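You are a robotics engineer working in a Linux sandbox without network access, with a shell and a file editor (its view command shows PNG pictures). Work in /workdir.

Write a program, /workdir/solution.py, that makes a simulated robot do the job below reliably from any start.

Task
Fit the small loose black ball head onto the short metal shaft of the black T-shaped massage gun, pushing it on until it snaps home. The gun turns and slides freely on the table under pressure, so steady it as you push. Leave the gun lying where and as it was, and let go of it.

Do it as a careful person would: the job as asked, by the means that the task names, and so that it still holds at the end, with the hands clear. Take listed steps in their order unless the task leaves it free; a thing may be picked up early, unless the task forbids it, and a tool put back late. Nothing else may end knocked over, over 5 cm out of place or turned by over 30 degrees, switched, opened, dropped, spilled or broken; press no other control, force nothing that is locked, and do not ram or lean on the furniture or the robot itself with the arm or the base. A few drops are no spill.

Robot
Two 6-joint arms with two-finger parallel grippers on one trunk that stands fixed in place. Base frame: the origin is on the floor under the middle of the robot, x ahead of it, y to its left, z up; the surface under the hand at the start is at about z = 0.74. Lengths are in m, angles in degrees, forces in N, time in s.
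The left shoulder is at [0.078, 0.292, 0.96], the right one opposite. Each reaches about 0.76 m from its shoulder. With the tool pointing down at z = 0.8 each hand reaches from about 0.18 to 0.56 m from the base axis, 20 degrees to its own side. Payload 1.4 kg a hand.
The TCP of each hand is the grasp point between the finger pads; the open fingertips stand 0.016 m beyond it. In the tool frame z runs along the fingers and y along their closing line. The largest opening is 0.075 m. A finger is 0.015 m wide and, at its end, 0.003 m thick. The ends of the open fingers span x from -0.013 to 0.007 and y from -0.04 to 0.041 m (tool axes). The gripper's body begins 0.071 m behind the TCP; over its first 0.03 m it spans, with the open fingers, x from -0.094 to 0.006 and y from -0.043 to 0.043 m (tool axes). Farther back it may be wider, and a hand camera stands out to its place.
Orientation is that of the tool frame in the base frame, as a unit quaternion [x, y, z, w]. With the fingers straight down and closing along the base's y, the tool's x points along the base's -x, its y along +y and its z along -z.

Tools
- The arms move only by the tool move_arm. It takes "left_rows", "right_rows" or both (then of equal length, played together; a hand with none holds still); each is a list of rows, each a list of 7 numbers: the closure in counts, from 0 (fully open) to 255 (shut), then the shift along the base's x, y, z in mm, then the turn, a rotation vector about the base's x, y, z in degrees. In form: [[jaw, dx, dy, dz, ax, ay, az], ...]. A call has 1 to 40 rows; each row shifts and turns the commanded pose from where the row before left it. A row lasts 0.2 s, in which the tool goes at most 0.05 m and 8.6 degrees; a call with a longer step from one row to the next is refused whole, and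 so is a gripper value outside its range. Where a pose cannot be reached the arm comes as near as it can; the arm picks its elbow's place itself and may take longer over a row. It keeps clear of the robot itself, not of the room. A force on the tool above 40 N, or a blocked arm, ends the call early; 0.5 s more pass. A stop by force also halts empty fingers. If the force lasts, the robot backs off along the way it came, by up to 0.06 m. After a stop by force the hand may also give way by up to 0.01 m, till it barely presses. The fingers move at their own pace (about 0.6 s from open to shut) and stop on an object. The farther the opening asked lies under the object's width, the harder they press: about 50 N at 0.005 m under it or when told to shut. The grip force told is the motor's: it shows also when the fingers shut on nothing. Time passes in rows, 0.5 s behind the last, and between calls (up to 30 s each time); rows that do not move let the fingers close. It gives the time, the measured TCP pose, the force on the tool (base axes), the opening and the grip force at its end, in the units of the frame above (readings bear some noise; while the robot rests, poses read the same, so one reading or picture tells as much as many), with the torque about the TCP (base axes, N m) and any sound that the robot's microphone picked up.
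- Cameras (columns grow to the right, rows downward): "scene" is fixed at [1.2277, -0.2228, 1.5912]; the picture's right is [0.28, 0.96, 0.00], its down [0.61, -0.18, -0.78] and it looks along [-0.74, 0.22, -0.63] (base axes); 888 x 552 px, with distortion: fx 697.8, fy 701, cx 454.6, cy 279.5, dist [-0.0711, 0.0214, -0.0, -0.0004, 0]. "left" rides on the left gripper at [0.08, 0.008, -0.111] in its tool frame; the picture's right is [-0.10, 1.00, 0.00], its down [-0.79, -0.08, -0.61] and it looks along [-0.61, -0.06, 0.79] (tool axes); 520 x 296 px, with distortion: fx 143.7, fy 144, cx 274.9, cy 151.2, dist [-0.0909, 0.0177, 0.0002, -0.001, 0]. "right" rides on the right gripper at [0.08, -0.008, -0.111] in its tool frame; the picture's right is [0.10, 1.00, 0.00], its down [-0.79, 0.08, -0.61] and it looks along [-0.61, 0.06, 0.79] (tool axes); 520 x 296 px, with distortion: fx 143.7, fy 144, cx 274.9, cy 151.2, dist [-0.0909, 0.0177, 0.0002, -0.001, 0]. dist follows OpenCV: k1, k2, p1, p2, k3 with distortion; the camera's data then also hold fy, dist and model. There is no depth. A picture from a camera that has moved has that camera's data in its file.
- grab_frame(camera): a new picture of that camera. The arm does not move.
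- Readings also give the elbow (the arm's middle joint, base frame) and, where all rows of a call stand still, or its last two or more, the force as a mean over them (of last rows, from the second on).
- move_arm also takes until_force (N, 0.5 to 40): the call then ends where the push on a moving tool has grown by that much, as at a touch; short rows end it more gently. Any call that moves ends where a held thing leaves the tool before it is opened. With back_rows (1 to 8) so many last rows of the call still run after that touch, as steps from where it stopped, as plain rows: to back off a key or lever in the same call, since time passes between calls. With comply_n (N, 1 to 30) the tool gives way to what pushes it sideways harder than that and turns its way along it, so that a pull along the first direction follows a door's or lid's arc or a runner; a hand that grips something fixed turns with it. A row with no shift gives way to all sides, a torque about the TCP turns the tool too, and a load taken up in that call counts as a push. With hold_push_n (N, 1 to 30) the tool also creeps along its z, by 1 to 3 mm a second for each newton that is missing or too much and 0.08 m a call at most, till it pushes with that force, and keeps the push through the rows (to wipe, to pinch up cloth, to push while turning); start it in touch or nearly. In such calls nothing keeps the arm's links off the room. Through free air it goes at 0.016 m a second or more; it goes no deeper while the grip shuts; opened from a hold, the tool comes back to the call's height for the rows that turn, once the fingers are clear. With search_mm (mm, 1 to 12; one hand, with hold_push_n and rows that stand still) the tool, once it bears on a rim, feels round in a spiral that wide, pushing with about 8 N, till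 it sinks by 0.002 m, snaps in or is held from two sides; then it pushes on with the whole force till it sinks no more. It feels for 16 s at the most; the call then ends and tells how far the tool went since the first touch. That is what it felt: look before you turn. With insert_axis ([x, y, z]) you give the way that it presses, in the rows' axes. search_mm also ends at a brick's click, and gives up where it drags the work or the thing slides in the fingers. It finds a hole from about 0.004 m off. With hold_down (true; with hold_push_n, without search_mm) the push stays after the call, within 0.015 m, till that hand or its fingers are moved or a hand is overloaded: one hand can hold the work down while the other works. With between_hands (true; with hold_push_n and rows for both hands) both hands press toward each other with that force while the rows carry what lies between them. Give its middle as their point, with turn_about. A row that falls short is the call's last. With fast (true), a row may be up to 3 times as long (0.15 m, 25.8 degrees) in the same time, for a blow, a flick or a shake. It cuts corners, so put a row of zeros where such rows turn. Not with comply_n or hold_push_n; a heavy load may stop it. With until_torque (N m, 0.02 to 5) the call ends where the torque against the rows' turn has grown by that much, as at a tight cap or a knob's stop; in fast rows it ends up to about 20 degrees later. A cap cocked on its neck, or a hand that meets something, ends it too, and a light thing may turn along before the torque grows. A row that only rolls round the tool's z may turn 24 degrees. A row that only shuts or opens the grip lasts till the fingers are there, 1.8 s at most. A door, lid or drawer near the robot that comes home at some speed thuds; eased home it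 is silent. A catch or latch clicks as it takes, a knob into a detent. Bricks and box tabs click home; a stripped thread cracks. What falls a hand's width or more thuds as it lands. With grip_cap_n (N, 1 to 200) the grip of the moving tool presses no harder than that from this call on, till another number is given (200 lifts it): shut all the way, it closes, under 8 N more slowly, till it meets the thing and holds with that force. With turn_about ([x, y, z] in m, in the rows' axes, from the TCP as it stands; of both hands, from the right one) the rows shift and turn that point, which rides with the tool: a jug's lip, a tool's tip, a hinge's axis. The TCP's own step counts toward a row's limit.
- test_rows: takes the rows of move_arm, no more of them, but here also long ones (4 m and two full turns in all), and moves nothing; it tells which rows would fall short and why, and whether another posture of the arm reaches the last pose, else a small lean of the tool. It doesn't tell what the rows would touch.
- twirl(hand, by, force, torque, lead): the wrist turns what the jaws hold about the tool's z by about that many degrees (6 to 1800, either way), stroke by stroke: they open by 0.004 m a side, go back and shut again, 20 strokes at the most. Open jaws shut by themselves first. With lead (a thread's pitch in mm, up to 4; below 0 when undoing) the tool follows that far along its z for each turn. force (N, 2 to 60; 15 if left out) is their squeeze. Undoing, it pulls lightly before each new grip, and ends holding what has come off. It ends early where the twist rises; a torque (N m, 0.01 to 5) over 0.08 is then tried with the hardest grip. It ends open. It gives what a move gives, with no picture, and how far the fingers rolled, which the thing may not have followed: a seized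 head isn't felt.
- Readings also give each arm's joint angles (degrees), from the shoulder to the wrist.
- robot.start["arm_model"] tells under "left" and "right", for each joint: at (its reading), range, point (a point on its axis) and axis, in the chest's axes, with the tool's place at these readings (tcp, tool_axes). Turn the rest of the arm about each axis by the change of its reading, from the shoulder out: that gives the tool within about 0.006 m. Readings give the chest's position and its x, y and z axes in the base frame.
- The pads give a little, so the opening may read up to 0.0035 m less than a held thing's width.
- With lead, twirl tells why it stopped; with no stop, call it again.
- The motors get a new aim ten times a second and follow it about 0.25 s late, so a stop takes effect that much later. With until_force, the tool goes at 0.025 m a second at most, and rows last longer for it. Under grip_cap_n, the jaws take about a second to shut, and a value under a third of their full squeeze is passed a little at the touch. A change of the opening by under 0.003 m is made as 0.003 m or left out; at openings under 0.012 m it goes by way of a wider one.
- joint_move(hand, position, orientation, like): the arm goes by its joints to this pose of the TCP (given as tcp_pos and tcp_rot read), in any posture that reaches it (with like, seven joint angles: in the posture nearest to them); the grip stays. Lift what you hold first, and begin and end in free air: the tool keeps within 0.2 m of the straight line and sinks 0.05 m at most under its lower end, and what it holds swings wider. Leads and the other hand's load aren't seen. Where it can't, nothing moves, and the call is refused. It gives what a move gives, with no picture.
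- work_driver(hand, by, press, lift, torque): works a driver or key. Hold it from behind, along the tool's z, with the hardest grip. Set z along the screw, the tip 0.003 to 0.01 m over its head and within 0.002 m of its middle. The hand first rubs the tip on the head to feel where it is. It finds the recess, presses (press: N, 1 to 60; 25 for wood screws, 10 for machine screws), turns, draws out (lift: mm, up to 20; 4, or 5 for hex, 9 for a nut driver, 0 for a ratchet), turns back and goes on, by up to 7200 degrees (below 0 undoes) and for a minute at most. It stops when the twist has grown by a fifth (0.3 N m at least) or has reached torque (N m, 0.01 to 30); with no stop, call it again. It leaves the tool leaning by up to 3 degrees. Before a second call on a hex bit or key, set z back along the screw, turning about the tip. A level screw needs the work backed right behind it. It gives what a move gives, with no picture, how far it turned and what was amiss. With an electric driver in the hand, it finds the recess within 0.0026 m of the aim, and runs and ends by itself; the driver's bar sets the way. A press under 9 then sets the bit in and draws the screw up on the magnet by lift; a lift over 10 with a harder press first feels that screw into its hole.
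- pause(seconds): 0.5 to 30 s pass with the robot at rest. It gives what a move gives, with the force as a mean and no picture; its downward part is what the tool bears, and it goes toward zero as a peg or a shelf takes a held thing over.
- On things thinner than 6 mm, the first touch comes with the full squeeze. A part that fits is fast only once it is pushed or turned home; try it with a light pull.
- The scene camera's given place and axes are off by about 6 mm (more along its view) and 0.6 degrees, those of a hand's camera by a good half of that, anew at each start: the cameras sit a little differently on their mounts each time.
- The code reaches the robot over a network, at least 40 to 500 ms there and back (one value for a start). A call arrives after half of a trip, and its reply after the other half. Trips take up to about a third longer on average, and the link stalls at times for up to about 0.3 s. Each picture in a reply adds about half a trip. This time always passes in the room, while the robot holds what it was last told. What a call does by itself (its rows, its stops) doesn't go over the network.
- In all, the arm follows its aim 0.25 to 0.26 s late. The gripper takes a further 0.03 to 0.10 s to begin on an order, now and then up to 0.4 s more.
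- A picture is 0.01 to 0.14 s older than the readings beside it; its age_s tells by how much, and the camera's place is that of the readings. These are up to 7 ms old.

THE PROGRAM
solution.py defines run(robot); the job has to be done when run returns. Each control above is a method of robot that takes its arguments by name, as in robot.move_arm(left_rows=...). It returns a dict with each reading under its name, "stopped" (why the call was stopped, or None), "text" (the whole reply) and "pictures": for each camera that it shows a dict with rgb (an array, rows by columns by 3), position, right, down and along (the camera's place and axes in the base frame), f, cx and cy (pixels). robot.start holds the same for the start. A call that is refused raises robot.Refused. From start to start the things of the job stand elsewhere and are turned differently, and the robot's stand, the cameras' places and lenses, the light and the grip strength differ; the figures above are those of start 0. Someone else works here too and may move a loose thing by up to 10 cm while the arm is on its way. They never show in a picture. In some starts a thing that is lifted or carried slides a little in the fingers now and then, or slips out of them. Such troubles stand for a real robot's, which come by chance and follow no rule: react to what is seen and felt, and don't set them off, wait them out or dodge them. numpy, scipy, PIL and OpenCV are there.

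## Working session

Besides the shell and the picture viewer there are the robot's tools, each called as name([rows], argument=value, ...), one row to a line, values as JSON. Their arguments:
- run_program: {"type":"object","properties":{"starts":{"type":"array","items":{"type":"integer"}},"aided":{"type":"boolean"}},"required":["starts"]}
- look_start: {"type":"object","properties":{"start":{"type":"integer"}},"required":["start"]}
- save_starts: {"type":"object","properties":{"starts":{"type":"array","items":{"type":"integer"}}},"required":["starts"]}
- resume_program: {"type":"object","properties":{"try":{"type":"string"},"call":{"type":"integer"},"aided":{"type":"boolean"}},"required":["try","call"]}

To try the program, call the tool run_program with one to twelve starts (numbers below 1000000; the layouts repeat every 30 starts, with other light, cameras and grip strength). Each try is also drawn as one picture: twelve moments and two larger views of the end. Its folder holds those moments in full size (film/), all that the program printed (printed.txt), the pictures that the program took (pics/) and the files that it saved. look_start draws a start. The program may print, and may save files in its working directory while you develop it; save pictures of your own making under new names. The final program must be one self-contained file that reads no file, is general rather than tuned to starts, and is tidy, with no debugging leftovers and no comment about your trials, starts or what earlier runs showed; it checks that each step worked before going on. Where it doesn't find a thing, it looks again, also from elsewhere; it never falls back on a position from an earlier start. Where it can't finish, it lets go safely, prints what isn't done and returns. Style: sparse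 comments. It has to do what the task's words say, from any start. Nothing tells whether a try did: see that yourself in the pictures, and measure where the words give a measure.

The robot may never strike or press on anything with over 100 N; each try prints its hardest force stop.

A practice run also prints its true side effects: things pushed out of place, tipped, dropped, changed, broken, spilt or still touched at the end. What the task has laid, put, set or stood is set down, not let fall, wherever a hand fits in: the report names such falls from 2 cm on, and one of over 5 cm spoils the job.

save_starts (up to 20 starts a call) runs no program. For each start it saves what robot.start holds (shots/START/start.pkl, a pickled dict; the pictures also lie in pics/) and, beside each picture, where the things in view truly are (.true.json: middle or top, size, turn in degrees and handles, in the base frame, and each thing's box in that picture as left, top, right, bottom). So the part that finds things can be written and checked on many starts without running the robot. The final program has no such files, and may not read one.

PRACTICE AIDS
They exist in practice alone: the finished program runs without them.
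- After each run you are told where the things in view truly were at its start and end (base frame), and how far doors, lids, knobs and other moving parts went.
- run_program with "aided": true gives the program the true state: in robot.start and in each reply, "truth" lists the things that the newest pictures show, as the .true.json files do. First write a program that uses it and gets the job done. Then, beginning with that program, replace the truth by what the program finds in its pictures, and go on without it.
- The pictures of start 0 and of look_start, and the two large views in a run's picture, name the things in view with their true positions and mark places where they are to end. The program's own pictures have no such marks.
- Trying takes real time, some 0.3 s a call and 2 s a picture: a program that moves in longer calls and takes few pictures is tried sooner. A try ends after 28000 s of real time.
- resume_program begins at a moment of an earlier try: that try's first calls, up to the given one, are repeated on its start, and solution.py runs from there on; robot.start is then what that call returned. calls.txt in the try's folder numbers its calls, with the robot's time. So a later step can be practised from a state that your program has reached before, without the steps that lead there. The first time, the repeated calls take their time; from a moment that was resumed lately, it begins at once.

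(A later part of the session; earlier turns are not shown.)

```bash
cd /workdir; ls; ls dev; wc -l dev/p1.py dev/p2.py dev/p3.py; cat dev/p1.py
```

```text
dev
log.txt
pics
runs
shots
solution.py
start0
__pycache__
balls.png
build.sh
crop.py
ex1.py
fing.py
fitgun.py
guns.png
kin.py
kin0.py
lg.sh
logs.py
ls.py
m0.png
m1.png
m2.png
m3.png
old_p1.py
old_p2.py
old_p3.py
overlay.py
p1.py
p2.py
p3.py
plan0.py
plot.py
replay.py
sheet.py
shim.py
sol.py
sub.py
sum.py
t1.py
t10.py
t11.py
t12.py
t13.py
t14.py
t15.py
t16.py
t2.py
t3.py
t4.py
t5.py
t6.py
t7.py
t8.py
t9.py
trk0.pkl
trk1.pkl
trk10.pkl
trk11.pkl
trk12.pkl
trk13.pkl
trk14.pkl
trk15.pkl
trk16.pkl
trk17.pkl
trk18.pkl
trk19.pkl
trk2.pkl
trk20.pkl
trk21.pkl
trk22.pkl
trk23.pkl
trk24.pkl
trk25.pkl
trk26.pkl
trk27.pkl
trk28.pkl
trk29.pkl
trk3.pkl
trk4.pkl
trk5.pkl
trk6.pkl
trk7.pkl
trk8.pkl
trk9.pkl
v.png
vis0.py
xp.py
xq.py
  613 dev/p1.py
  213 dev/p2.py
  485 dev/p3.py
 1311 total
"""Fit the loose ball head onto the shaft of the massage gun.

One hand steadies the gun where it lies while the other picks the ball up, keeps it the same way up
and pushes it on. Lengths are in m, forces in N and angles in rad.
"""
from contextlib import suppress
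from itertools import product

import cv2
import numpy as np
from scipy.ndimage import map_coordinates, maximum_filter
from scipy.spatial.distance import cdist
from scipy.spatial.transform import Rotation

HANDS = ("left", "right")
OTHER = {"left": "right", "right": "left"}
UP = np.array([0.0, 0.0, 1.0])
DEG = np.pi / 180
TABLE = 0.74
WORK_SPOT = np.array([0.43, 0.05])  # well within the reach of both hands

# Gun frame: origin in the middle of the barrel's front face, x along the shaft, z up.
# A cylinder is (one end, other end, radius).
BARREL = (np.array([-0.105, 0, 0]), np.zeros(3), 0.021)
HANDLE = (np.array([-0.06, 0, 0]), np.array([-0.06, -0.115, 0]), 0.018)
SHAFT = (np.zeros(3), np.array([0.013, 0, 0]), 0.004)
GUN_MIDDLE = np.array([-0.056, -0.035, 0])
SEAT = np.array([0.028, 0, 0.0005])
BALL_RADIUS = 0.015


class Trouble(Exception):
    """A step did not work."""


def unit(v):
    return v / np.linalg.norm(v, axis=-1, keepdims=True)


def dot(a, b):
    return (a * b).sum(-1)


def size(v):
    return np.linalg.norm(v, axis=-1)


def rot(vector):
    return cv2.Rodrigues(np.asarray(vector, float))[0]


def rotvec(matrix):
    return Rotation.from_matrix(matrix).as_rotvec()


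def turn(angle):
    return Rotation.from_rotvec(np.multiply.outer(angle, UP)).as_matrix()


def grid(*axes):
    return np.stack(np.meshgrid(*axes, indexing="ij"), -1).reshape(-1, len(axes)).astype(float)


# ---------------------------------------------------------------- arms

# Joints: swing, shoulder, elbow, wrist pitch, wrist yaw, roll.
ARM_BASE = {"left": np.array([0.06, 0.3, 0.96]), "right": np.array([0.06, -0.3, 0.96])}
SHOULDER_OFFSET, UPPER_ARM, FOREARM, WRIST_LINK = 0.02, 0.264, 0.2523, 0.074
FOREARM_KINK = 13.76 * DEG
WRIST_IN_TOOL = np.array([-0.044, 0, -0.1663])
JOINT_MIN = np.array([-140, -88, 12, -88, -78, -118]) * DEG
JOINT_MAX = np.array([140, 118, 149, 88, 78, 118]) * DEG
STIFFNESS = np.array([80.0, 80, 80, 10, 10, 10])
BEAM_CORNER = np.array([0.16, 0.87])

# Tool frame; a finger's y counts outward from its pad.
FINGER_SPHERES = np.array([
    [-0.003, 0.002, 0.009, 0.007], [-0.004, 0.004, -0.004, 0.010], [-0.008, 0.009, -0.022, 0.014],
    [-0.010, 0.012, -0.040, 0.016], [-0.036, 0.010, -0.040, 0.014], [-0.012, 0.016, -0.062, 0.018],
    [-0.045, 0.016, -0.062, 0.018], [-0.078, 0.016, -0.062, 0.018]])
PALM_SPHERES = np.array([
    [-0.02, 0.022, -0.084, 0.026], [-0.02, -0.022, -0.084, 0.026], [-0.07, 0.022, -0.084, 0.026],
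    [-0.07, -0.022, -0.084, 0.026], [-0.044, 0, -0.12, 0.034], [-0.044, 0, -0.166, 0.04],
    [0.01, 0, -0.114, 0.013], [0.04, 0, -0.116, 0.013], [0.062, 0, -0.118, 0.016], [0.087, 0, -0.12, 0.024]])
FINGER_CORNERS = np.array([
    [0.006, 0, 0.016], [0.006, 0.003, 0.016], [-0.005, 0, 0.016], [-0.005, 0.003, 0.016],
    [0.006, 0, -0.07], [0.006, 0.036, -0.06], [-0.075, 0, -0.065], [-0.075, 0.02, -0.065]])
FINGER_INNER_EDGE = np.array([[-0.001, 0, 0.0156], [-0.0056, 0, 0.0136], [-0.0085, 0, 0.0107], [-0.018, 0, -0.0006]])
FINGER_OUTER_EDGE = np.array([[0.005, 0.0044, 0.0075], [0.005, 0.0077, -0.0079], [0.005, 0.0155, -0.0267]])
FINGER_PARTS = 2 * len(FINGER_SPHERES)


def inverse(hand, position, axes):
    """Joint angles for tool poses, NaN where out of reach."""
    wrist = position + axes @ WRIST_IN_TOOL - ARM_BASE[hand]
    swing = np.arctan2(wrist[..., 1], wrist[..., 0])
    ahead = np.stack([np.cos(swing), np.sin(swing), 0 * swing], -1)
    across = np.cross(UP, ahead)
    x, z = axes[..., 0], axes[..., 2]
    slope = np.arctan2(z[..., 2], dot(z, ahead))
    slope = np.where(slope > np.pi / 2, slope - 2 * np.pi, slope)
    x0 = np.cross(across, np.cos(slope)[..., None] * ahead + np.sin(slope)[..., None] * UP)
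    out = dot(wrist, ahead) - SHOULDER_OFFSET - WRIST_LINK * np.cos(slope)
    high = wrist[..., 2] - WRIST_LINK * np.sin(slope)
    cosine = (out ** 2 + high ** 2 - UPPER_ARM ** 2 - FOREARM ** 2) / (2 * UPPER_ARM * FOREARM)
    bend = np.arccos(np.where(abs(cosine) <= 1, cosine, np.nan))
    rise = np.arctan2(high, out) + np.arctan2(FOREARM * np.sin(bend), UPPER_ARM + FOREARM * np.cos(bend))
    return np.stack([swing, np.pi / 2 - rise, bend, rise - bend - FOREARM_KINK - slope,
                     np.arcsin(np.clip(dot(z, across), -1, 1)), np.arctan2(dot(x, np.cross(z, x0)), dot(x, x0))], -1)


def chain(hand, joints):
    """Tool position and axes, and a point on each joint's axis with its direction."""
    swing, shoulder, bend, pitch, yaw, roll = np.moveaxis(joints[..., None], -2, 0)
    ahead = np.cos(swing) * [1, 0, 0] + np.sin(swing) * [0, 1, 0]
    across = np.cross(UP, ahead)
    points = [ARM_BASE[hand] + 0 * ahead, ARM_BASE[hand] + SHOULDER_OFFSET * ahead]
    slope = np.pi / 2
    for length, angle in ((UPPER_ARM, shoulder), (FOREARM, bend), (WRIST_LINK, pitch + FOREARM_KINK)):
        slope = slope - angle
        link = np.cos(slope) * ahead + np.sin(slope) * UP
        points.append(points[-1] + length * link)
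    z = np.cos(yaw) * link + np.sin(yaw) * across
    x0 = np.cross(across, link)
    x = np.cos(roll) * x0 + np.sin(roll) * np.cross(z, x0)
    axes = np.stack([x, np.cross(z, x), z], -1)
    directions = np.stack([UP + 0 * z, across, across, across, -x0, z], -2)
    return points[-1] - axes @ WRIST_IN_TOOL, axes, np.stack(points + points[-1:], -2), directions


def forward(hand, joints):
    return chain(hand, joints)[:2]


def jacobian(hand, joints):
    position, _, points, directions = chain(hand, joints)
    return np.cross(directions, position - points).T


def joint_margin(joints):
    return np.nan_to_num(np.minimum(joints - JOINT_MIN, JOINT_MAX - joints).min(-1), nan=-1.0)


def finger(points, side, gap):
    return (points[:, :3] + [0, gap / 2, 0]) * [1, side, 1]


def arm_spheres(hand, joints, gap):
    """Centres and radii of spheres that cover an arm, the fingers first."""
    position, axes, points, directions = chain(hand, joints)
    local = np.vstack([finger(FINGER_SPHERES, 1, gap), finger(FINGER_SPHERES, -1, gap), PALM_SPHERES[:, :3]])
    shoulder, elbow, pitch, wrist = (points[..., i, :] for i in (1, 2, 3, 4))
    motor = directions[..., 4, :]
    links = [wrist + 0.065 * motor, pitch, (pitch + wrist) / 2 + 0.03 * motor]
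    links += [elbow + (pitch - elbow) * k + 0.02 * UP for k in (0, 0.25, 0.5, 0.75)]
    links += [shoulder + (elbow - shoulder) * k for k in (0.3, 0.55, 0.8)]
    centres = np.concatenate([position[..., None, :] + local @ np.swapaxes(axes, -1, -2), np.stack(links, -2)], -2)
    return centres, np.r_[FINGER_SPHERES[:, 3], FINGER_SPHERES[:, 3], PALM_SPHERES[:, 3], 0.042, 0.048, 0.04, [0.052] * 7]


# ---------------------------------------------------------------- outlines

def cylinder_distance(points, cylinder):
    a, b, radius = cylinder
    length, axis = size(b - a), unit(b - a)
    along = (points - a) @ axis
    beside = size(points - a - along[..., None] * axis) - radius
    beyond = abs(along - length / 2) - length / 2
    return np.minimum(np.maximum(beside, beyond), 0) + np.hypot(np.maximum(beside, 0), np.maximum(beyond, 0))


def gun_distance(points, gun):
    local = (points - gun[0]) @ gun[1]
    return np.minimum(cylinder_distance(local, BARREL), cylinder_distance(local, HANDLE))


def sight_meets(eye, points, cylinder):
    a, b, radius = cylinder
    length, axis = size(b - a), unit(b - a)
    ray, origin = points - eye, eye - a
    flat_ray, flat_origin = ray - np.outer(ray @ axis, axis), origin - (origin @ axis) * axis
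    square, half = dot(flat_ray, flat_ray), flat_ray @ flat_origin
    root = np.sqrt(np.maximum(half ** 2 - square * (flat_origin @ flat_origin - radius ** 2), 0))
    ends = np.sort(np.outer([-origin @ axis, length - origin @ axis], 1 / (ray @ axis + 1e-12)), 0)
    return np.maximum((-half - root) / square, ends[0]) < np.minimum((-half + root) / square, ends[1])


def circle(axis, count):
    u = unit(np.cross(axis, [0.3, 0.5, 0.8]))
    angle = np.arange(count) * 2 * np.pi / count
    return np.outer(np.cos(angle), u) + np.outer(np.sin(angle), np.cross(axis, u))


def gun_outline(eye):
    """Points of the gun's silhouette as seen from eye, and their outward normals."""
    points, normals = [], []
    for a, b, radius in (BARREL, HANDLE):
        axis = unit(b - a)
        toward = eye - a - ((eye - a) @ axis) * axis
        sine = min(radius / size(toward), 1)
        for side in (1, -1):
            normal = sine * unit(toward) + side * np.sqrt(1 - sine ** 2) * np.cross(axis, unit(toward))
            points.append(a + np.outer(np.linspace(0.03, 0.97, 32), b - a) + radius * normal)
            normals.append(np.tile(normal, (32, 1)))
        ring = circle(axis, 44)
        for end in (a, b):
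            points.append(end + radius * ring)
            normal = unit(np.cross(np.cross(axis, ring), points[-1] - eye))
            normals.append(normal * np.sign(dot(normal, points[-1] - (a + b) / 2))[:, None])
    points, normals = np.vstack(points), np.vstack(normals)
    hidden = np.any([sight_meets(eye, points + step * normals, part) for step in (0.0002, 0.003)
                     for part in (BARREL, HANDLE, SHAFT[:2] + (0.005,))], 0)
    return points[~hidden], normals[~hidden]


def ball_outline(eye):
    sine = BALL_RADIUS / size(eye)
    normals = sine * unit(eye) + np.sqrt(1 - sine ** 2) * circle(unit(eye), 48)
    return BALL_RADIUS * normals, normals


def finger_outline(eye, gap):
    points, normals = [], []
    for side in (1, -1):
        for edge, outward in ((FINGER_INNER_EDGE, -side), (FINGER_OUTER_EDGE, side)):
            corners = finger(edge, side, gap)
            for a, b in zip(corners, corners[1:]):
                count = int(size(b - a) / 0.002)
                points.append(a + np.outer((np.arange(count) + 0.5) / count, b - a))
                normal = unit(np.cross(b - a, points[-1] - eye))
                normals.append(normal * np.sign(normal[:, 1:2]) * outward)
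    return np.vstack(points), np.vstack(normals)


BLOB = np.vstack([np.sin(a) * UP + np.cos(a) * circle(UP, 12) for a in np.linspace(-1.4, 1.4, 7)])


# ---------------------------------------------------------------- seeing

class View:
    """A picture with its lens."""

    def __init__(self, picture):
        self.rgb = np.asarray(picture["rgb"])
        self.grey = self.rgb.astype(np.float32).mean(2) + 8
        self.tone = np.log(cv2.GaussianBlur(self.grey, (0, 0), 0.7))
        self.position = np.array(picture["position"], float)
        self.axes = Rotation.from_matrix(np.array([picture[k] for k in ("right", "down", "along")]).T).as_matrix()
        self.focal = np.array([picture["f"], picture.get("fy", picture["f"])])
        self.centre = np.array([picture["cx"], picture["cy"]])
        self.distortion = np.array(picture.get("dist", np.zeros(5)), float)

    def project(self, points, eye, axes):
        local = (points - eye) @ axes
        depth = np.maximum(local[..., 2], 0.004)
        x, y = local[..., 0] / depth, local[..., 1] / depth
        k1, k2, p1, p2, k3 = self.distortion
        r2 = np.minimum(x * x + y * y, 8)
        radial = 1 + r2 * (k1 + r2 * (k2 + r2 * k3))
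        return np.stack([x * radial + 2 * p1 * x * y + p2 * (r2 + 2 * x * x),
                         y * radial + 2 * p2 * x * y + p1 * (r2 + 2 * y * y)], -1) * self.focal + self.centre

    def sample(self, image, pixels):
        index = np.clip(np.rint(pixels), 0, np.array(image.shape[::-1]) - 1).astype(int)
        return image[index[..., 1], index[..., 0]]

    def edges(self, pixels, normals, reach):
        """How far along each normal a dark thing gives way to the bright table, and whether it clearly does."""
        steps = np.arange(-reach.max() - 2.5, reach.max() + 2.6, 0.25)
        line = pixels[:, None] + normals[:, None] * steps[:, None]
        profile = map_coordinates(self.grey, [line[..., 1], line[..., 0]], order=1, mode="nearest")
        slope = (profile[:, 14:-6] - profile[:, 6:-14]) / np.sqrt(profile[:, 14:-6])
        peak = (slope * (abs(steps[10:-10]) <= reach[:, None])).argmax(1)
        window = np.take_along_axis(profile, peak[:, None] + np.arange(21), 1)
        dark, bright = window[:, :3].mean(1), window[:, -3:].mean(1)
        share = np.clip((window - dark[:, None]) / np.maximum(bright - dark, 1)[:, None], -0.2, 1.2)
        offset = steps[peak + 10] + 0.25 * (10.5 - share.sum(1))
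        steep = share[:, 15] - share[:, 5] > 0.55
        return offset, (bright > 1.5 * dark) & steep & (abs(offset) < reach)


GUN, BALL = slice(0, 6), slice(6, 9)
POSE_ERROR = {"scene": slice(9, 15), "left": slice(15, 21), "right": slice(21, 27)}
MOUNT_ERROR = {"left": slice(27, 30), "right": slice(30, 33)}
EDGE_BIAS = {"scene": 33, "left": 34, "right": 35}
HAND_SPREAD = np.r_[[0.005] * 3, [3 * DEG] * 3]
LOOSE = {"gun": (GUN, np.array([0.05, 0.05, 0.0004, 0.005, 0.003, 0.4])), "ball": (BALL, np.array([0.05, 0.05, 0.0002]))}

NEARBY = grid(*[np.arange(-0.015, 0.0151, 0.003)] * 2, np.arange(-0.012, 0.0121, 0.004))


def on_table(thing, state):
    """A loose thing's part of the state, with the thing lying on the table."""
    return [*state[:2], TABLE + 0.0203, 0.02, 0, state[5]] if thing == "gun" else [*state[BALL][:2], TABLE + BALL_RADIUS]


class Tracker:
    """Kalman filter over the gun, the ball and the errors of arms and cameras, fed by outline edges.

    The gun is its middle with roll, pitch and yaw; the ball is in the frame of its bearer, a hand or the gun, if it has one.
    """

    def __init__(self, start):
        self.state = np.r_[WORK_SPOT, np.zeros(4), WORK_SPOT, np.zeros(28)]
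        self.cov = np.diag(np.r_[LOOSE["gun"][1], LOOSE["ball"][1], [0.008] * 3, [0.6 * DEG] * 3,
                                 HAND_SPREAD, HAND_SPREAD, [0.003] * 6, [0.3] * 3] ** 2)
        self.known, self.gripped, self.bearer = set(), set(), None
        self.read, self.gap, self.force, self.mount = {}, {}, {}, {}
        self.follow(start)
< truncated lines 405-450 >
...er(keep, keep)
        self.loosen(POSE_ERROR[hand], drift)
        self.read[hand] = position, axes

    def loosen(self, part, spread):
        self.cov[part, part] += np.diag(np.square(spread))

    def reset(self, part, value, spread):
        self.state[part] = value
        self.cov[part, :] = self.cov[:, part] = 0
        self.loosen(part, spread)

    def take_ball(self, hand):
        def in_tool(state):
            position, axes = self.frame(hand, state)
            return np.r_[state[GUN], (self.frame("ball", state)[0] - position) @ axes, state[BALL.stop:]]
        slope = derivative(in_tool, self.state)
        self.state, self.cov, self.bearer = in_tool(self.state), slope @ self.cov @ slope.T, hand
        self.loosen(BALL, [0.0007] * 3)
        self.reset(slice(7, 8), 0, [0.0003])
        self.gripped.add("ball")

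    def seat_ball(self, play):
        self.bearer = "gun"
        self.reset(BALL, SEAT, [play] * 3)

    def lose_ball(self):
        self.reset(BALL, self.frame("ball")[0], LOOSE["ball"][1])
        self.bearer = None
        self.gripped.discard("ball")
        self.known.discard("ball")

    def settle_gun(self, play):
        """Take the gun to lie flat on the table, having shifted by about `play`."""
        self.loosen(GUN, play * np.array([1, 1, 0, 0, 0, 10]))
        self.reset(slice(2, 5), on_table("gun", self.state)[2:5], play * np.array([0.3, 4, 4]))

    def carry_gun(self, hand, before):
        """Let the gun follow the hand that has slid it, whose frame was `before`."""
        position, axes = self.frame(hand)
        self.state[:2] = (position + axes @ before[1].T @ (self.state[:3] - before[0]))[:2]
        self.state[5] += rotvec(axes @ before[1].T)[2]
        self.settle_gun(0.004)

    def touch_table(self, hand):
        """Take in that something bears a hand up: the table, if the fingertips are near it."""
        tips = np.vstack([finger(FINGER_INNER_EDGE, side, self.gap[hand]) for side in (1, -1)])

        def height(state):
            return self.placed(hand, tips, state)[:, 2].min(keepdims=True) - TABLE
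        if height(self.state) < 0.015:
            self.loosen(POSE_ERROR[hand], 0.4 * HAND_SPREAD)
            slope = derivative(height, self.state)
            gain = self.cov @ slope.T / (slope @ self.cov @ slope.T + 0.0005 ** 2)
            self.state, self.cov = self.state - gain @ height(self.state), self.cov - gain @ slope @ self.cov

    def eye(self, camera, view, state):
        if camera == "scene":
            error = state[POSE_ERROR[camera]]
            return view.position + error[:3], rot(error[3:]) @ view.axes
        position, axes = self.frame(camera, state)
        return position + axes @ (self.mount[camera][0] + state[MOUNT_ERROR[camera]]), axes @ self.mount[camera][1]

    def outline(self, thing, eye, state):
        origin, axes = self.frame(thing, state)
        eye = (eye - origin) @ axes
        if thing in HANDS:
            return finger_outline(eye, self.gap[thing])
        return gun_outline(eye) if thing == "gun" else ball_outline(eye)

    def placed(self, thing, points, state):
        origin, axes = self.frame(thing, state)
        return origin + points @ axes.T

    def cover(self, camera, view, state):
        """The pixels that each known thing and each arm takes up."""
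        bodies = {"ball": [self.placed("ball", BALL_RADIUS * BLOB, state)], "gun": [
            self.placed("gun", np.vstack([end + r * circle(unit(b - a), 24) for end in (a, (a + b) / 2, b)]), state)
            for a, b, r in (BARREL, HANDLE, SHAFT)]}
        eye, axes = self.eye(camera, view, state)
        for hand in HANDS:
            centres, radii = arm_spheres(hand, self.joints(hand), self.gap[hand])
            centres = self.placed(hand, (centres - self.read[hand][0]) @ self.read[hand][1], state)
            bodies[hand] = [self.placed(hand, finger(FINGER_CORNERS, side, self.gap[hand]), state) for side in (1, -1)]
            bodies[hand] += [centre + radius * BLOB for centre, radius in zip(centres[FINGER_PARTS:], radii[FINGER_PARTS:])
                             if (centre - eye) @ axes[:, 2] > 0.6 * radius]
        masks = {thing: np.zeros(view.grey.shape, np.uint8) for thing in bodies}
        for thing, clouds in bodies.items():
            for cloud in clouds:
                cloud = cloud[(cloud - eye) @ axes[:, 2] > 0.004]
                if len(cloud):
                    cv2.fillConvexPoly(masks[thing], cv2.convexHull(np.rint(view.project(cloud, eye, axes)).astype(np.int32)), 1)
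        return masks

    @staticmethod
    def open_to_view(masks, but=None):
        free = ~np.any([mask for thing, mask in masks.items() if thing != but], 0)
        free[:3] = free[-3:] = free[:, :3] = free[:, -3:] = False
        return free

    def match(self, camera, view, thing, state, free, shifts, depth):
        """For each shift of a thing, how well a dark-on-bright outline fits there (1 at best) and how much of it shows."""
        eye, axes = self.eye(camera, view, state)
        points, normals = self.outline(thing, eye, state)
        skip = 1
        if thing in LOOSE:
            skip, depth = 3, np.clip(3.2 * size(self.frame(thing, state)[0] - eye) / view.focal[0], depth, 0.009)
        inner, outer = (view.project(self.placed(thing, (points + k * normals)[::skip], state) + shifts[:, None], eye, axes)
                        for k in (-depth, depth))
        shown = view.sample(free, inner) & view.sample(free, outer)
        contrast = np.clip((view.sample(view.tone, outer) - view.sample(view.tone, inner)) / 0.3 - 1, -1, 1)
        return (contrast * shown).sum(1) / np.maximum(shown.sum(1), 1), shown.mean(1)

    def search(self, camera, view, thing, state, free, shifts, turns, depth, least):
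        """The state with a thing shifted and turned to where at least a share `least` of it fits best, and that fit."""
        best, found = 0, (None, 0)
        frame = self.frame(self.bearer, state)[1] if thing == "ball" and self.bearer else np.eye(3)
        for angle in turns if thing == "gun" else [0]:
            trial = state.copy()
            trial[5] += angle
            fit, shown = self.match(camera, view, thing, trial, free, shifts, depth)
            score = np.where((fit > 0.55) & (shown > least), fit * np.sqrt(shown), 0)
            score -= 0.08 * size(shifts) / size(shifts).max() + 0.02 * abs(angle) / max(turns)
            if score.max() > best:
                best, found = score.max(), (trial, fit[score.argmax()])
                trial[LOOSE[thing][0]][:3] += shifts[score.argmax()] @ frame
        return found

    def find(self, camera, view, thing, state, free):
        """The state with a thing put about where the picture shows it, or None."""
        near = NEARBY, np.array([0, -4, 4]) * DEG, 0.004, 0.12
        known, part = thing in self.known, LOOSE[thing][0]
        found, fit = self.search(camera, view, thing, state, free, *near) if known else (None, 0)
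        if fit > 0.85 or thing in self.gripped:
            return found
        lying = state.copy()
        lying[part] = on_table(thing, state)
        step, span, swing = (0.008 if thing == "gun" else 0.004), (0.14 if known else 0.3), (40 if known else 180)
        shifts = grid(np.arange(-span, span, step), 1.2 * np.arange(-span, span, step), [0])
        rough, better = self.search(camera, view, thing, lying, free, shifts, np.arange(-swing, swing + 1, 10) * DEG, step + 0.001, 0.45)
        if better < max(fit + 0.1, 0.6):
            return found
        refined, _ = self.search(camera, view, thing, rough, free, *near)
        return rough if refined is None else refined

    def calibrate(self, hand, picture):
        """Find how a hand's camera sits from the open fingers in its picture."""
        view, state = View(picture), self.state.copy()
        shifts = grid(*[np.arange(-0.009, 0.0091, 0.001)] * 3)
        free = self.open_to_view(self.cover(hand, view, state), hand)
        fit, _ = self.match(hand, view, hand, state, free, shifts @ self.frame(hand)[1].T, 0.002)
        state[MOUNT_ERROR[hand]] -= shifts[(fit - 10 * size(shifts)).argmax()]
        self.state, self.cov = self.fit(hand, view, [hand], state, 3)[:2]

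    def fit(self, camera, view, things, state, reach):
        """Refine a state against the edges; also gives its clash with the belief and how much of each outline was found and shows."""
        prior = np.linalg.inv(self.cov)
        for stage, reach in enumerate(np.geomspace(reach, 1.5, 5 + int(reach / 7))):
            if stage in (0, 2, 4):
                masks = self.cover(camera, view, state)
                free = {thing: self.open_to_view(masks, thing) for thing in things}
            eye = self.eye(camera, view, state)
            outlines = {thing: self.outline(thing, eye[0], state) for thing in things}

            def pixels(state, out=0.0):
                points = [self.placed(thing, points + out * normals, state) for thing, (points, normals) in outlines.items()]
                return view.project(np.vstack(points), *self.eye(camera, view, state))
            at = pixels(state)
            millimetre = pixels(state, 0.001) - at + 1e-9
            normals, blur = unit(millimetre), np.hypot(0.45, 0.2 * size(millimetre))
            at = at + state[EDGE_BIAS[camera]] * normals
            owner = np.concatenate([[thing] * len(outlines[thing][0]) for thing in things])
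            offset, clear = view.edges(at, normals, np.where(owner == "gun", reach, min(reach, 6)))
            shown = np.zeros(len(at), bool)
            for thing in things:
                shown |= (owner == thing) & np.all([view.sample(free[thing], at + k * normals) for k in (-2, 1, 4)], 0)
            slope = derivative(lambda state: dot(pixels(state), normals) + state[EDGE_BIAS[camera]], state)
            step = np.zeros(len(state))
            for scale in np.geomspace(reach, max(reach / 4, 0.4), 4):
                weight = (clear & shown) / (1 + ((offset - slope @ step) / (2 * blur * scale)) ** 2) ** 2 / blur ** 2
                information = prior + slope.T @ (slope * weight[:, None])
                step = np.linalg.solve(information, slope.T @ (weight * offset) - prior @ (state - self.state))
            state = state + step
        good = clear & shown & (abs(offset - slope @ step) < 1.8 * blur)
        found = {thing: (good[owner == thing].mean(), shown[owner == thing].mean()) for thing in things}
        return state, np.linalg.inv(information), (state - self.state) @ prior @ (state - self.state), found

    def see(self, camera, picture):
        """Take in a picture; tells for the gun and the ball whether each is "seen", "missing" or "hidden"."""
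        view = View(picture)
        if camera in HANDS:
            axes = view.axes @ self.mount[camera][1].T
            self.moved_to(camera, view.position - axes @ self.mount[camera][0], axes)
        self.loosen(GUN, [0.0001] * 3 + [0.001] * 3)
        self.loosen(BALL, [0.0006, 0.0001, 0.0006] if camera == self.carrier else [0.0001] * 3)
        guess, things, report = self.state.copy(), [], {}
        for thing in LOOSE:
            free = self.open_to_view(self.cover(camera, view, guess), thing)
            fit, shown = self.match(camera, view, thing, guess, free, np.zeros((1, 3)), 0.004)
            report[thing] = "missing" if shown[0] > 0.3 and fit[0] < 0 else "hidden"
            found = self.find(camera, view, thing, guess, free)
            if found is not None:
                guess = found
                things.append(thing)
        fingers = [camera] if camera in HANDS and self.gap[camera] > 0.07 else []
        belief = self.state, self.cov
        anew = [thing for thing in things if thing not in self.known]
        while things:
            self.state, self.cov = belief[0].copy(), belief[1].copy()
            for thing in anew:
                self.reset(LOOSE[thing][0], on_table(thing, guess), LOOSE[thing][1])
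            fits = [self.fit(camera, view, things + fingers, guess, 6)]
            if "gun" in things and fits[0][3]["gun"][0] < 0.85 * fits[0][3]["gun"][1]:
                fits.append(self.fit(camera, view, things + fingers, guess, 18))
            state, cov, clash, found = max(fits, key=lambda fit: sum(good for good, _ in fit[3].values()) - 0.003 * fit[2])
            movable = [thing for thing in things if thing not in self.gripped and thing not in anew]
            poor = [thing for thing in things if found[thing][0] < max(0.08, (0.6 if thing in anew else 0.45) * found[thing][1])]
            if clash > 35 and movable:
                anew.append(max(movable, key=lambda thing: size((guess - belief[0])[LOOSE[thing][0]][:2])))
            elif poor:
                things.remove(poor[0])
                guess[LOOSE[poor[0]][0]] = belief[0][LOOSE[poor[0]][0]]
                anew = [thing for thing in things if thing not in self.known]
            else:
                belief = state, cov
                break
        self.state, self.cov = belief
        self.known.update(things)
        return {thing: "seen" if thing in things else report[thing] for thing in LOOSE}

    def clutter(self, pictures):
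        """Heights of whatever else stands on the table, by carving out all that some picture shows as bare table."""
        cells = grid(*CLUTTER_AXES, TABLE + np.arange(0.008, 0.3, 0.015))
        near = np.minimum(gun_distance(cells, self.frame("gun")), size(cells - self.frame("ball")[0]) - BALL_RADIUS) < 0.025
        busy, bare = np.zeros(len(cells), bool), near | (cells[:, 0] < 0.3)
        for camera, picture in pictures.items():
            view = View(picture)
            eye, axes = self.eye(camera, view, self.state)
            free = cv2.erode(self.open_to_view(self.cover(camera, view, self.state)).astype(np.uint8), np.ones((7, 7))) > 0
            pixels = view.project(cells, eye, axes)
            shown = view.sample(free, pixels) & ((cells - eye) @ axes[:, 2] > 0.05)
            middle = shown & (cells[:, 2] < TABLE + 0.01) & (size(cells[:, :2] - [0.42, 0]) < 0.2)
            if middle.any():
                level = np.percentile(view.sample(view.grey, pixels[middle]), 70)
                other = (view.grey < 0.5 * level) | (np.ptp(view.rgb, axis=2) > 0.3 * view.grey)
                other = cv2.morphologyEx(other.astype(np.uint8), cv2.MORPH_OPEN, np.ones((3, 3)))
                other = view.sample(cv2.morphologyEx(other, cv2.MORPH_CLOSE, np.ones((9, 9))), pixels) > 0
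                busy |= shown & other
                bare |= shown & ~other
        filled = (busy & ~bare).reshape(len(CLUTTER_AXES[0]), len(CLUTTER_AXES[1]), -1)
        return 0.015 * cv2.medianBlur(np.cumprod(filled, 2).sum(2).astype(np.uint8), 3)


CLUTTER_AXES = np.arange(0.1, 0.9, 0.01), np.arange(-0.55, 0.6, 0.01)


def derivative(function, state):
    base = function(state)
    return np.stack([(function(state + step) - base) / 1e-6 for step in 1e-6 * np.eye(len(state))], -1)
```

```bash
cd /workdir; cat dev/p2.py
```

```text
# ---------------------------------------------------------------- planning

OPEN, BALL_GAP, LOOSE_GAP = 0.075, 0.035, 0.045
BALL_IN_TOOL = np.array([-0.001, 0, 0.0085])
GUN_IN_TOOL = np.array([0, 0, 0.006])
HOVER = 0.06
APPROACH = np.array([0.025, 0, 0.045])
# Grips on the gun: x, y, heading of the hand's camera side in degrees, and how poorly each takes the push.
GUN_GRIPS = np.array([[-0.093, 0, 0, 0.3], [-0.093, 0, 180, 0.3], [-0.06, -0.042, 90, 0], [-0.06, -0.058, 90, 0.3],
                      [-0.06, -0.07, 270, 1.2], [-0.06, -0.088, 270, 2]])
GUN_TIPS = np.array([SEAT, BARREL[0], HANDLE[0], HANDLE[1], (HANDLE[0] + HANDLE[1]) / 2])
SLIDE_COST = 0.8


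def tilted(lean, side):
    """Axes of a tool that points down with its camera toward +x, leant that way and tipped sideways (degrees)."""
    return Rotation.from_euler("YX", np.c_[lean, 180 + side], degrees=True).as_matrix()


def shortfall(value, least, enough):
    """0 where a clearance is ample, rising to 1 where it is just bearable, infinite below that."""
    return np.where(value >= least, (np.maximum(enough - value, 0) / (enough - least)) ** 2, np.inf)


def crowding(clearances):
    """The cost of being near other things; it stays finite, as their extent is only roughly known."""
    return np.clip(0.5 - clearances[:, 2:].min(1) / 0.02, 0, 2.5)


def separation(a, b):
    """Clearance between each posture in a and each in b, both given as (centres, radii)."""
    flat = b[0].reshape(-1, 3)
    return np.array([((cdist(centres, flat) - a[1][:, None]).min(0).reshape(-1, len(b[1])) - b[1]).min(1)
                     for centres in a[0].reshape(-1, len(a[1]), 3)])


def between(first, second, share):
    """The gun's pose part way along a slide."""
    middles = [origin + axes @ GUN_MIDDLE for origin, axes in (first, second)]
    axes = turn(share * rotvec(second[1] @ first[1].T)[2]) @ first[1]
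    return middles[0] + share * (middles[1] - middles[0]) * [1, 1, 0] - axes @ GUN_MIDDLE, axes


def on(gun, points, axes=np.eye(3)):
    """Points and axes that are given in the gun's frame, in the base frame."""
    return gun[0] + points @ gun[1].T, gun[1] @ axes


class Planner:
    def __init__(self, tracker, clutter):
        self.tracker = tracker
        self.care = 1  # the weight of clearances against other costs
        self.clutter = maximum_filter(clutter, footprint=size(grid(range(-4, 5), range(-4, 5))).reshape(9, 9) < 4.3)

    def room(self, centres, radii, gun=None):
        """Each sphere's clearance from the table, the gun, the robot's beam and the clutter."""
        gun = gun_distance(centres, gun or self.tracker.frame("gun")) - radii
        table = centres[..., 2] - radii - TABLE
        beam = size(np.maximum(centres[..., ::2] - BEAM_CORNER, 0)) - radii
        cell = [np.clip(np.searchsorted(axis, centres[..., i]), 0, len(axis) - 1) for i, axis in enumerate(CLUTTER_AXES)]
        heights = self.clutter[cell[0], cell[1]]
        return table, gun, beam, np.where(heights > 0, table - heights, 1)

    def rate(self, hand, positions, axes, gap, above, gun=None):
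        """Joints at and `above` tool poses, and their costs."""
        joints, raised = inverse(hand, positions, axes), inverse(hand, positions + above, axes)
        cost = shortfall(np.minimum(joint_margin(joints), joint_margin(raised)), 4 * DEG, 22 * DEG)
        centres, radii = arm_spheres(hand, np.nan_to_num(joints), gap)
        table, gun, beam, clutter = self.room(centres, radii, gun)
        cost += shortfall(table[:, FINGER_PARTS:].min(1), 0.008, 0.025) + 0.5 * shortfall(table.min(1), 0.001, 0.005)
        cost += 0.5 * shortfall(gun.min(1), 0.002, 0.008) + shortfall(beam.min(1), 0.015, 0.04)
        cost += crowding(clutter)
        return np.nan_to_num(joints), np.nan_to_num(raised), self.care * cost

    def holds(self, hand, gun):
        """Ways to grip the gun where it lies: tool poses in the gun frame and costs."""
        index, lean, side = grid(range(len(GUN_GRIPS)), range(-30, 46, 5), range(-16, 17, 8)).T
        grips = GUN_GRIPS[index.astype(int)]
        axes = turn(grips[:, 2] * DEG) @ tilted(lean, side)
        positions = grips[:, :3] * [1, 1, 0] - axes @ GUN_IN_TOOL
        cost = self.rate(hand, *on(gun, positions, axes), OPEN - 0.01, HOVER * UP)[2] + grips[:, 3] + (lean / 70) ** 2 + (side / 30) ** 2
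        return positions[cost < np.inf], axes[cost < np.inf], cost[cost < np.inf]

    def slides(self, hand, positions, axes, first, second):
        """For each grip, the joints after sliding the gun between two poses, and the cost of the worst moment."""
        poses = [between(first, second, share) for share in np.linspace(0, 1, 6)]
        joints, _, costs = zip(*(self.rate(hand, *on(gun, positions, axes), OPEN - 0.01, 0.01 * UP, gun) for gun in poses))
        hits = np.array([(self.room(on(gun, GUN_TIPS)[0], 0.02)[3] < 0).sum() for gun in poses])
        smooth = abs(np.diff(joints, axis=0)).max((0, 2)) < 1
        return joints[-1], np.where(smooth, np.max(costs, 0) - costs[0], np.inf) + 1.5 * (hits.max() - hits[0])

    def fits(self, hand, tilts, gun):
        """Ways to bring the ball to the shaft with one of these tilts: their index, joints, axes in the gun frame, spheres, costs."""
        index, heading = grid(range(len(tilts)), range(0, 360, 6)).T
        index = index.astype(int)
        axes = turn(heading * DEG) @ tilts[index]
        skew = np.arctan2(abs(axes[:, 0, 1]), abs(axes[:, 1, 1]))
        usable = (skew < 37 * DEG) & (axes[:, 0, 0] < 0)
        index, axes, skew = index[usable], axes[usable], skew[usable]
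        joints, raised, cost = self.rate(hand, *on(gun, SEAT - axes @ BALL_IN_TOOL, axes), BALL_GAP, gun[1] @ APPROACH, gun)
        centres, radii = arm_spheres(hand, np.stack([joints, raised], 1), BALL_GAP)
        cost += self.care * crowding(self.room(centres[:, 1], radii, gun)[3])
        spheres = centres.reshape(len(joints), -1, 3), np.r_[radii, radii]
        return index, joints, axes, spheres, cost + (skew / (45 * DEG)) ** 2 + 0.3 * (1 + axes[:, 2, 2]) + 15 * axes[:, 2, 1] ** 2

    def can_fit(self, hand, axes):
        """Whether the ball can be brought to the shaft with these axes, the other arm staying as it is."""
        gun = self.tracker.frame("gun")
        joints, _, cost = self.rate(hand, *on(gun, SEAT - axes[None] @ BALL_IN_TOOL, axes[None]), BALL_GAP, gun[1] @ [0.01, 0, 0], gun)
        return cost[0] < np.inf and separation(self.spheres(OTHER[hand], self.tracker.joints(OTHER[hand])), self.spheres(hand, joints)) > 0.01

    def picks(self, hand, tilts):
        """Ways to pick the ball up, a row of headings for each tilt: joints, axes and costs."""
        axes = (turn(np.arange(0, 360, 10) * DEG) @ tilts[:, None]).reshape(-1, 3, 3)
        joints, _, cost = self.rate(hand, self.tracker.frame("ball")[0] - axes @ BALL_IN_TOOL, axes, OPEN - 0.01, HOVER * UP)
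        return joints.reshape(len(tilts), -1, 6), axes.reshape(len(tilts), -1, 3, 3), cost.reshape(len(tilts), -1)

    def places(self, gun):
        """Poses in which to work on the gun and their costs: first where it lies, then ever farther slid and turned."""
        middle = gun[0] + gun[1] @ GUN_MIDDLE
        places = [(0, gun)]
        for share, angle in grid((0, 0.5, 1), np.arange(-160, 161, 20) * DEG):
            shift, axes = share * np.r_[WORK_SPOT - middle[:2], 0], turn(angle) @ gun[1]
            places.append((SLIDE_COST + 2 * size(shift) + 0.3 * abs(angle), (middle + shift - axes @ GUN_MIDDLE, axes)))
        return sorted(places, key=lambda place: place[0])

    def plan(self, carriers=HANDS, held=None):
        """The best postures for both hands; `held` gives the tool's axes at the pick if the ball is already in hand."""
        best, lying = {"cost": np.inf}, self.tracker.frame("gun")
        tilts = tilted(*grid(range(-30, 46, 5), (-8, 0, 8)).T) if held is None else held[None]
        holds = {carrier: self.holds(OTHER[carrier], lying) for carrier in carriers}
        picks = {carrier: self.picks(carrier, tilts) for carrier in carriers if held is None}
        for (detour, place), carrier in product(self.places(lying), carriers):
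            positions, hold_axes, hold_cost = holds[carrier]
            if detour + hold_cost.min(initial=np.inf) >= best["cost"]:
                continue
            tilt, joints, fit_axes, fit_spheres, fit_cost = self.fits(carrier, tilts, place)
            if held is None:
                pick_joints, pick_axes, pick_cost = picks[carrier]
                pick_cost = 0.7 * pick_cost[tilt] + 0.1 * (pick_joints[tilt, :, 5] - joints[:, 5:]) ** 2
                fit_cost = fit_cost + pick_cost.min(1)
            if detour + hold_cost.min() + fit_cost.min() >= best["cost"]:
                continue
            hold_joints, slide_cost = self.slides(OTHER[carrier], positions, hold_axes, lying, place)
            hold_cost = hold_cost + slide_cost + detour
            for i in np.argsort(hold_cost):
                hopeful = np.flatnonzero(fit_cost + hold_cost[i] < best["cost"])
                if not len(hopeful):
                    break
                apart = separation(arm_spheres(OTHER[carrier], hold_joints[i], 0.045), (fit_spheres[0][hopeful], fit_spheres[1]))[0]
                cost = hold_cost[i] + fit_cost[hopeful] + 2 * self.care * shortfall(apart, 0.015, 0.05)
                j = hopeful[cost.argmin()]
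                if cost.min() < best["cost"]:
                    best = {"cost": cost.min(), "carrier": carrier, "hold": (positions[i], hold_axes[i]), "fit": fit_axes[j],
                            "pick": pick_axes[tilt[j], pick_cost[j].argmin()] if held is None else held,
                            "place": place if detour else None}
        if np.isinf(best["cost"]):
            raise Trouble("no posture lets both hands work on the gun")
        return best

    def spheres(self, hand, joints):
        return arm_spheres(hand, joints, self.tracker.gap[hand])

    def way(self, hand, start, goal, other):
        """Cost and corners of the best path between two postures, with the other arm at the joints `other`."""
        ends = forward(hand, np.array([start, goal]))
        home = unit(ARM_BASE[hand] * [1, 1.3, 0] - ends[0] * [1, 1, 0])
        paths = [np.array([start, goal])]
        if np.array_equal(start, goal):
            return 0, paths[0]
        for lift, back, forth in grid((0, 0.04, 0.09, 0.15), (0, 0.06, 0.14), (0, 0.06, 0.14))[1:]:
            shifted = inverse(hand, ends[0] + lift * UP + home * [[back], [forth]], ends[1])
            paths += [np.array([start, *shifted, goal]), np.array([start, shifted.mean(0), goal])]
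        best = np.inf, None
        for path in paths:
            length = size(np.diff(forward(hand, path)[0], axis=0)).sum()
            if joint_margin(path[1:]).min() < 2 * DEG or not length < best[0]:
                continue
            centres, radii = self.spheres(hand, np.vstack([np.linspace(a, b, 48 // (len(path) - 1)) for a, b in zip(path, path[1:])]))
            table, gun, beam, clutter = (values.min(1) for values in self.room(centres, radii))
            arm = separation(self.spheres(OTHER[hand], other), (centres, radii))[0]
            lack = [np.max(min(enough, *values[[0, -1]]) - values) for values, enough in
                    ((table, 0.04), (gun, 0.025), (beam, 0.03), (arm, 0.045), (clutter, 0.025))]
            cost = length + 20 * sum(lack[:4]) + 5 * lack[4]
            if cost < best[0] and arm.min() > min(0.012, arm[0] - 0.003) and min(table.min(), gun.min(), beam.min()) > -0.005:
                best = cost, path
        return best

    def passage(self, hand, start, goal, taken, other):
        """Paths that bring a hand to `goal`, the other arm first getting out of its way and clear of the spheres `taken`."""
        swing = 1 if hand == "right" else -1
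        position, axes = forward(OTHER[hand], other)
        inward = unit((ARM_BASE[OTHER[hand]] - position) * [1, 1, 0])
        offsets = grid((0, 0.04, 0.1, 0.16), (0, 0.05, 0.1, 0.15), np.arange(0, 1.3, 0.15))
        asides = inverse(OTHER[hand], position + np.outer(offsets[:, 0], UP) + np.outer(offsets[:, 1], inward), axes + np.zeros((len(offsets), 1, 1)))
        asides[:, 0] += swing * offsets[:, 2]
        asides = np.vstack([other, asides[1:][joint_margin(asides[1:]) > 3 * DEG]])
        spheres = self.spheres(OTHER[hand], asides)
        apart = separation(taken, spheres).min(0)
        _, gun, beam, clutter = (values.min(1) for values in self.room(*spheres))
        costs = size(forward(OTHER[hand], asides)[0] - position) + shortfall(apart, 0.012, 0.06)
        costs[1:] += 0.05 + (shortfall(np.minimum(gun, beam), 0.015, 0.04) + np.clip(1 - clutter / 0.03, 0, 2))[1:]
        best = np.inf, None
        for i in np.argsort(costs)[:12]:
            if costs[i] + size(forward(hand, goal)[0] - forward(hand, start)[0]) < best[0]:
                first, second = self.way(OTHER[hand], other, asides[i], start) if i else (0, None), self.way(hand, start, goal, asides[i])
                if costs[i] + 0.3 * first[0] + second[0] < best[0]:
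                    best = costs[i] + 0.3 * first[0] + second[0], [(OTHER[hand], first[1])] * bool(i) + [(hand, second[1])]
        if best[1] is None:
            raise Trouble(f"no clear way for the {hand} arm")
        return best[1]
```

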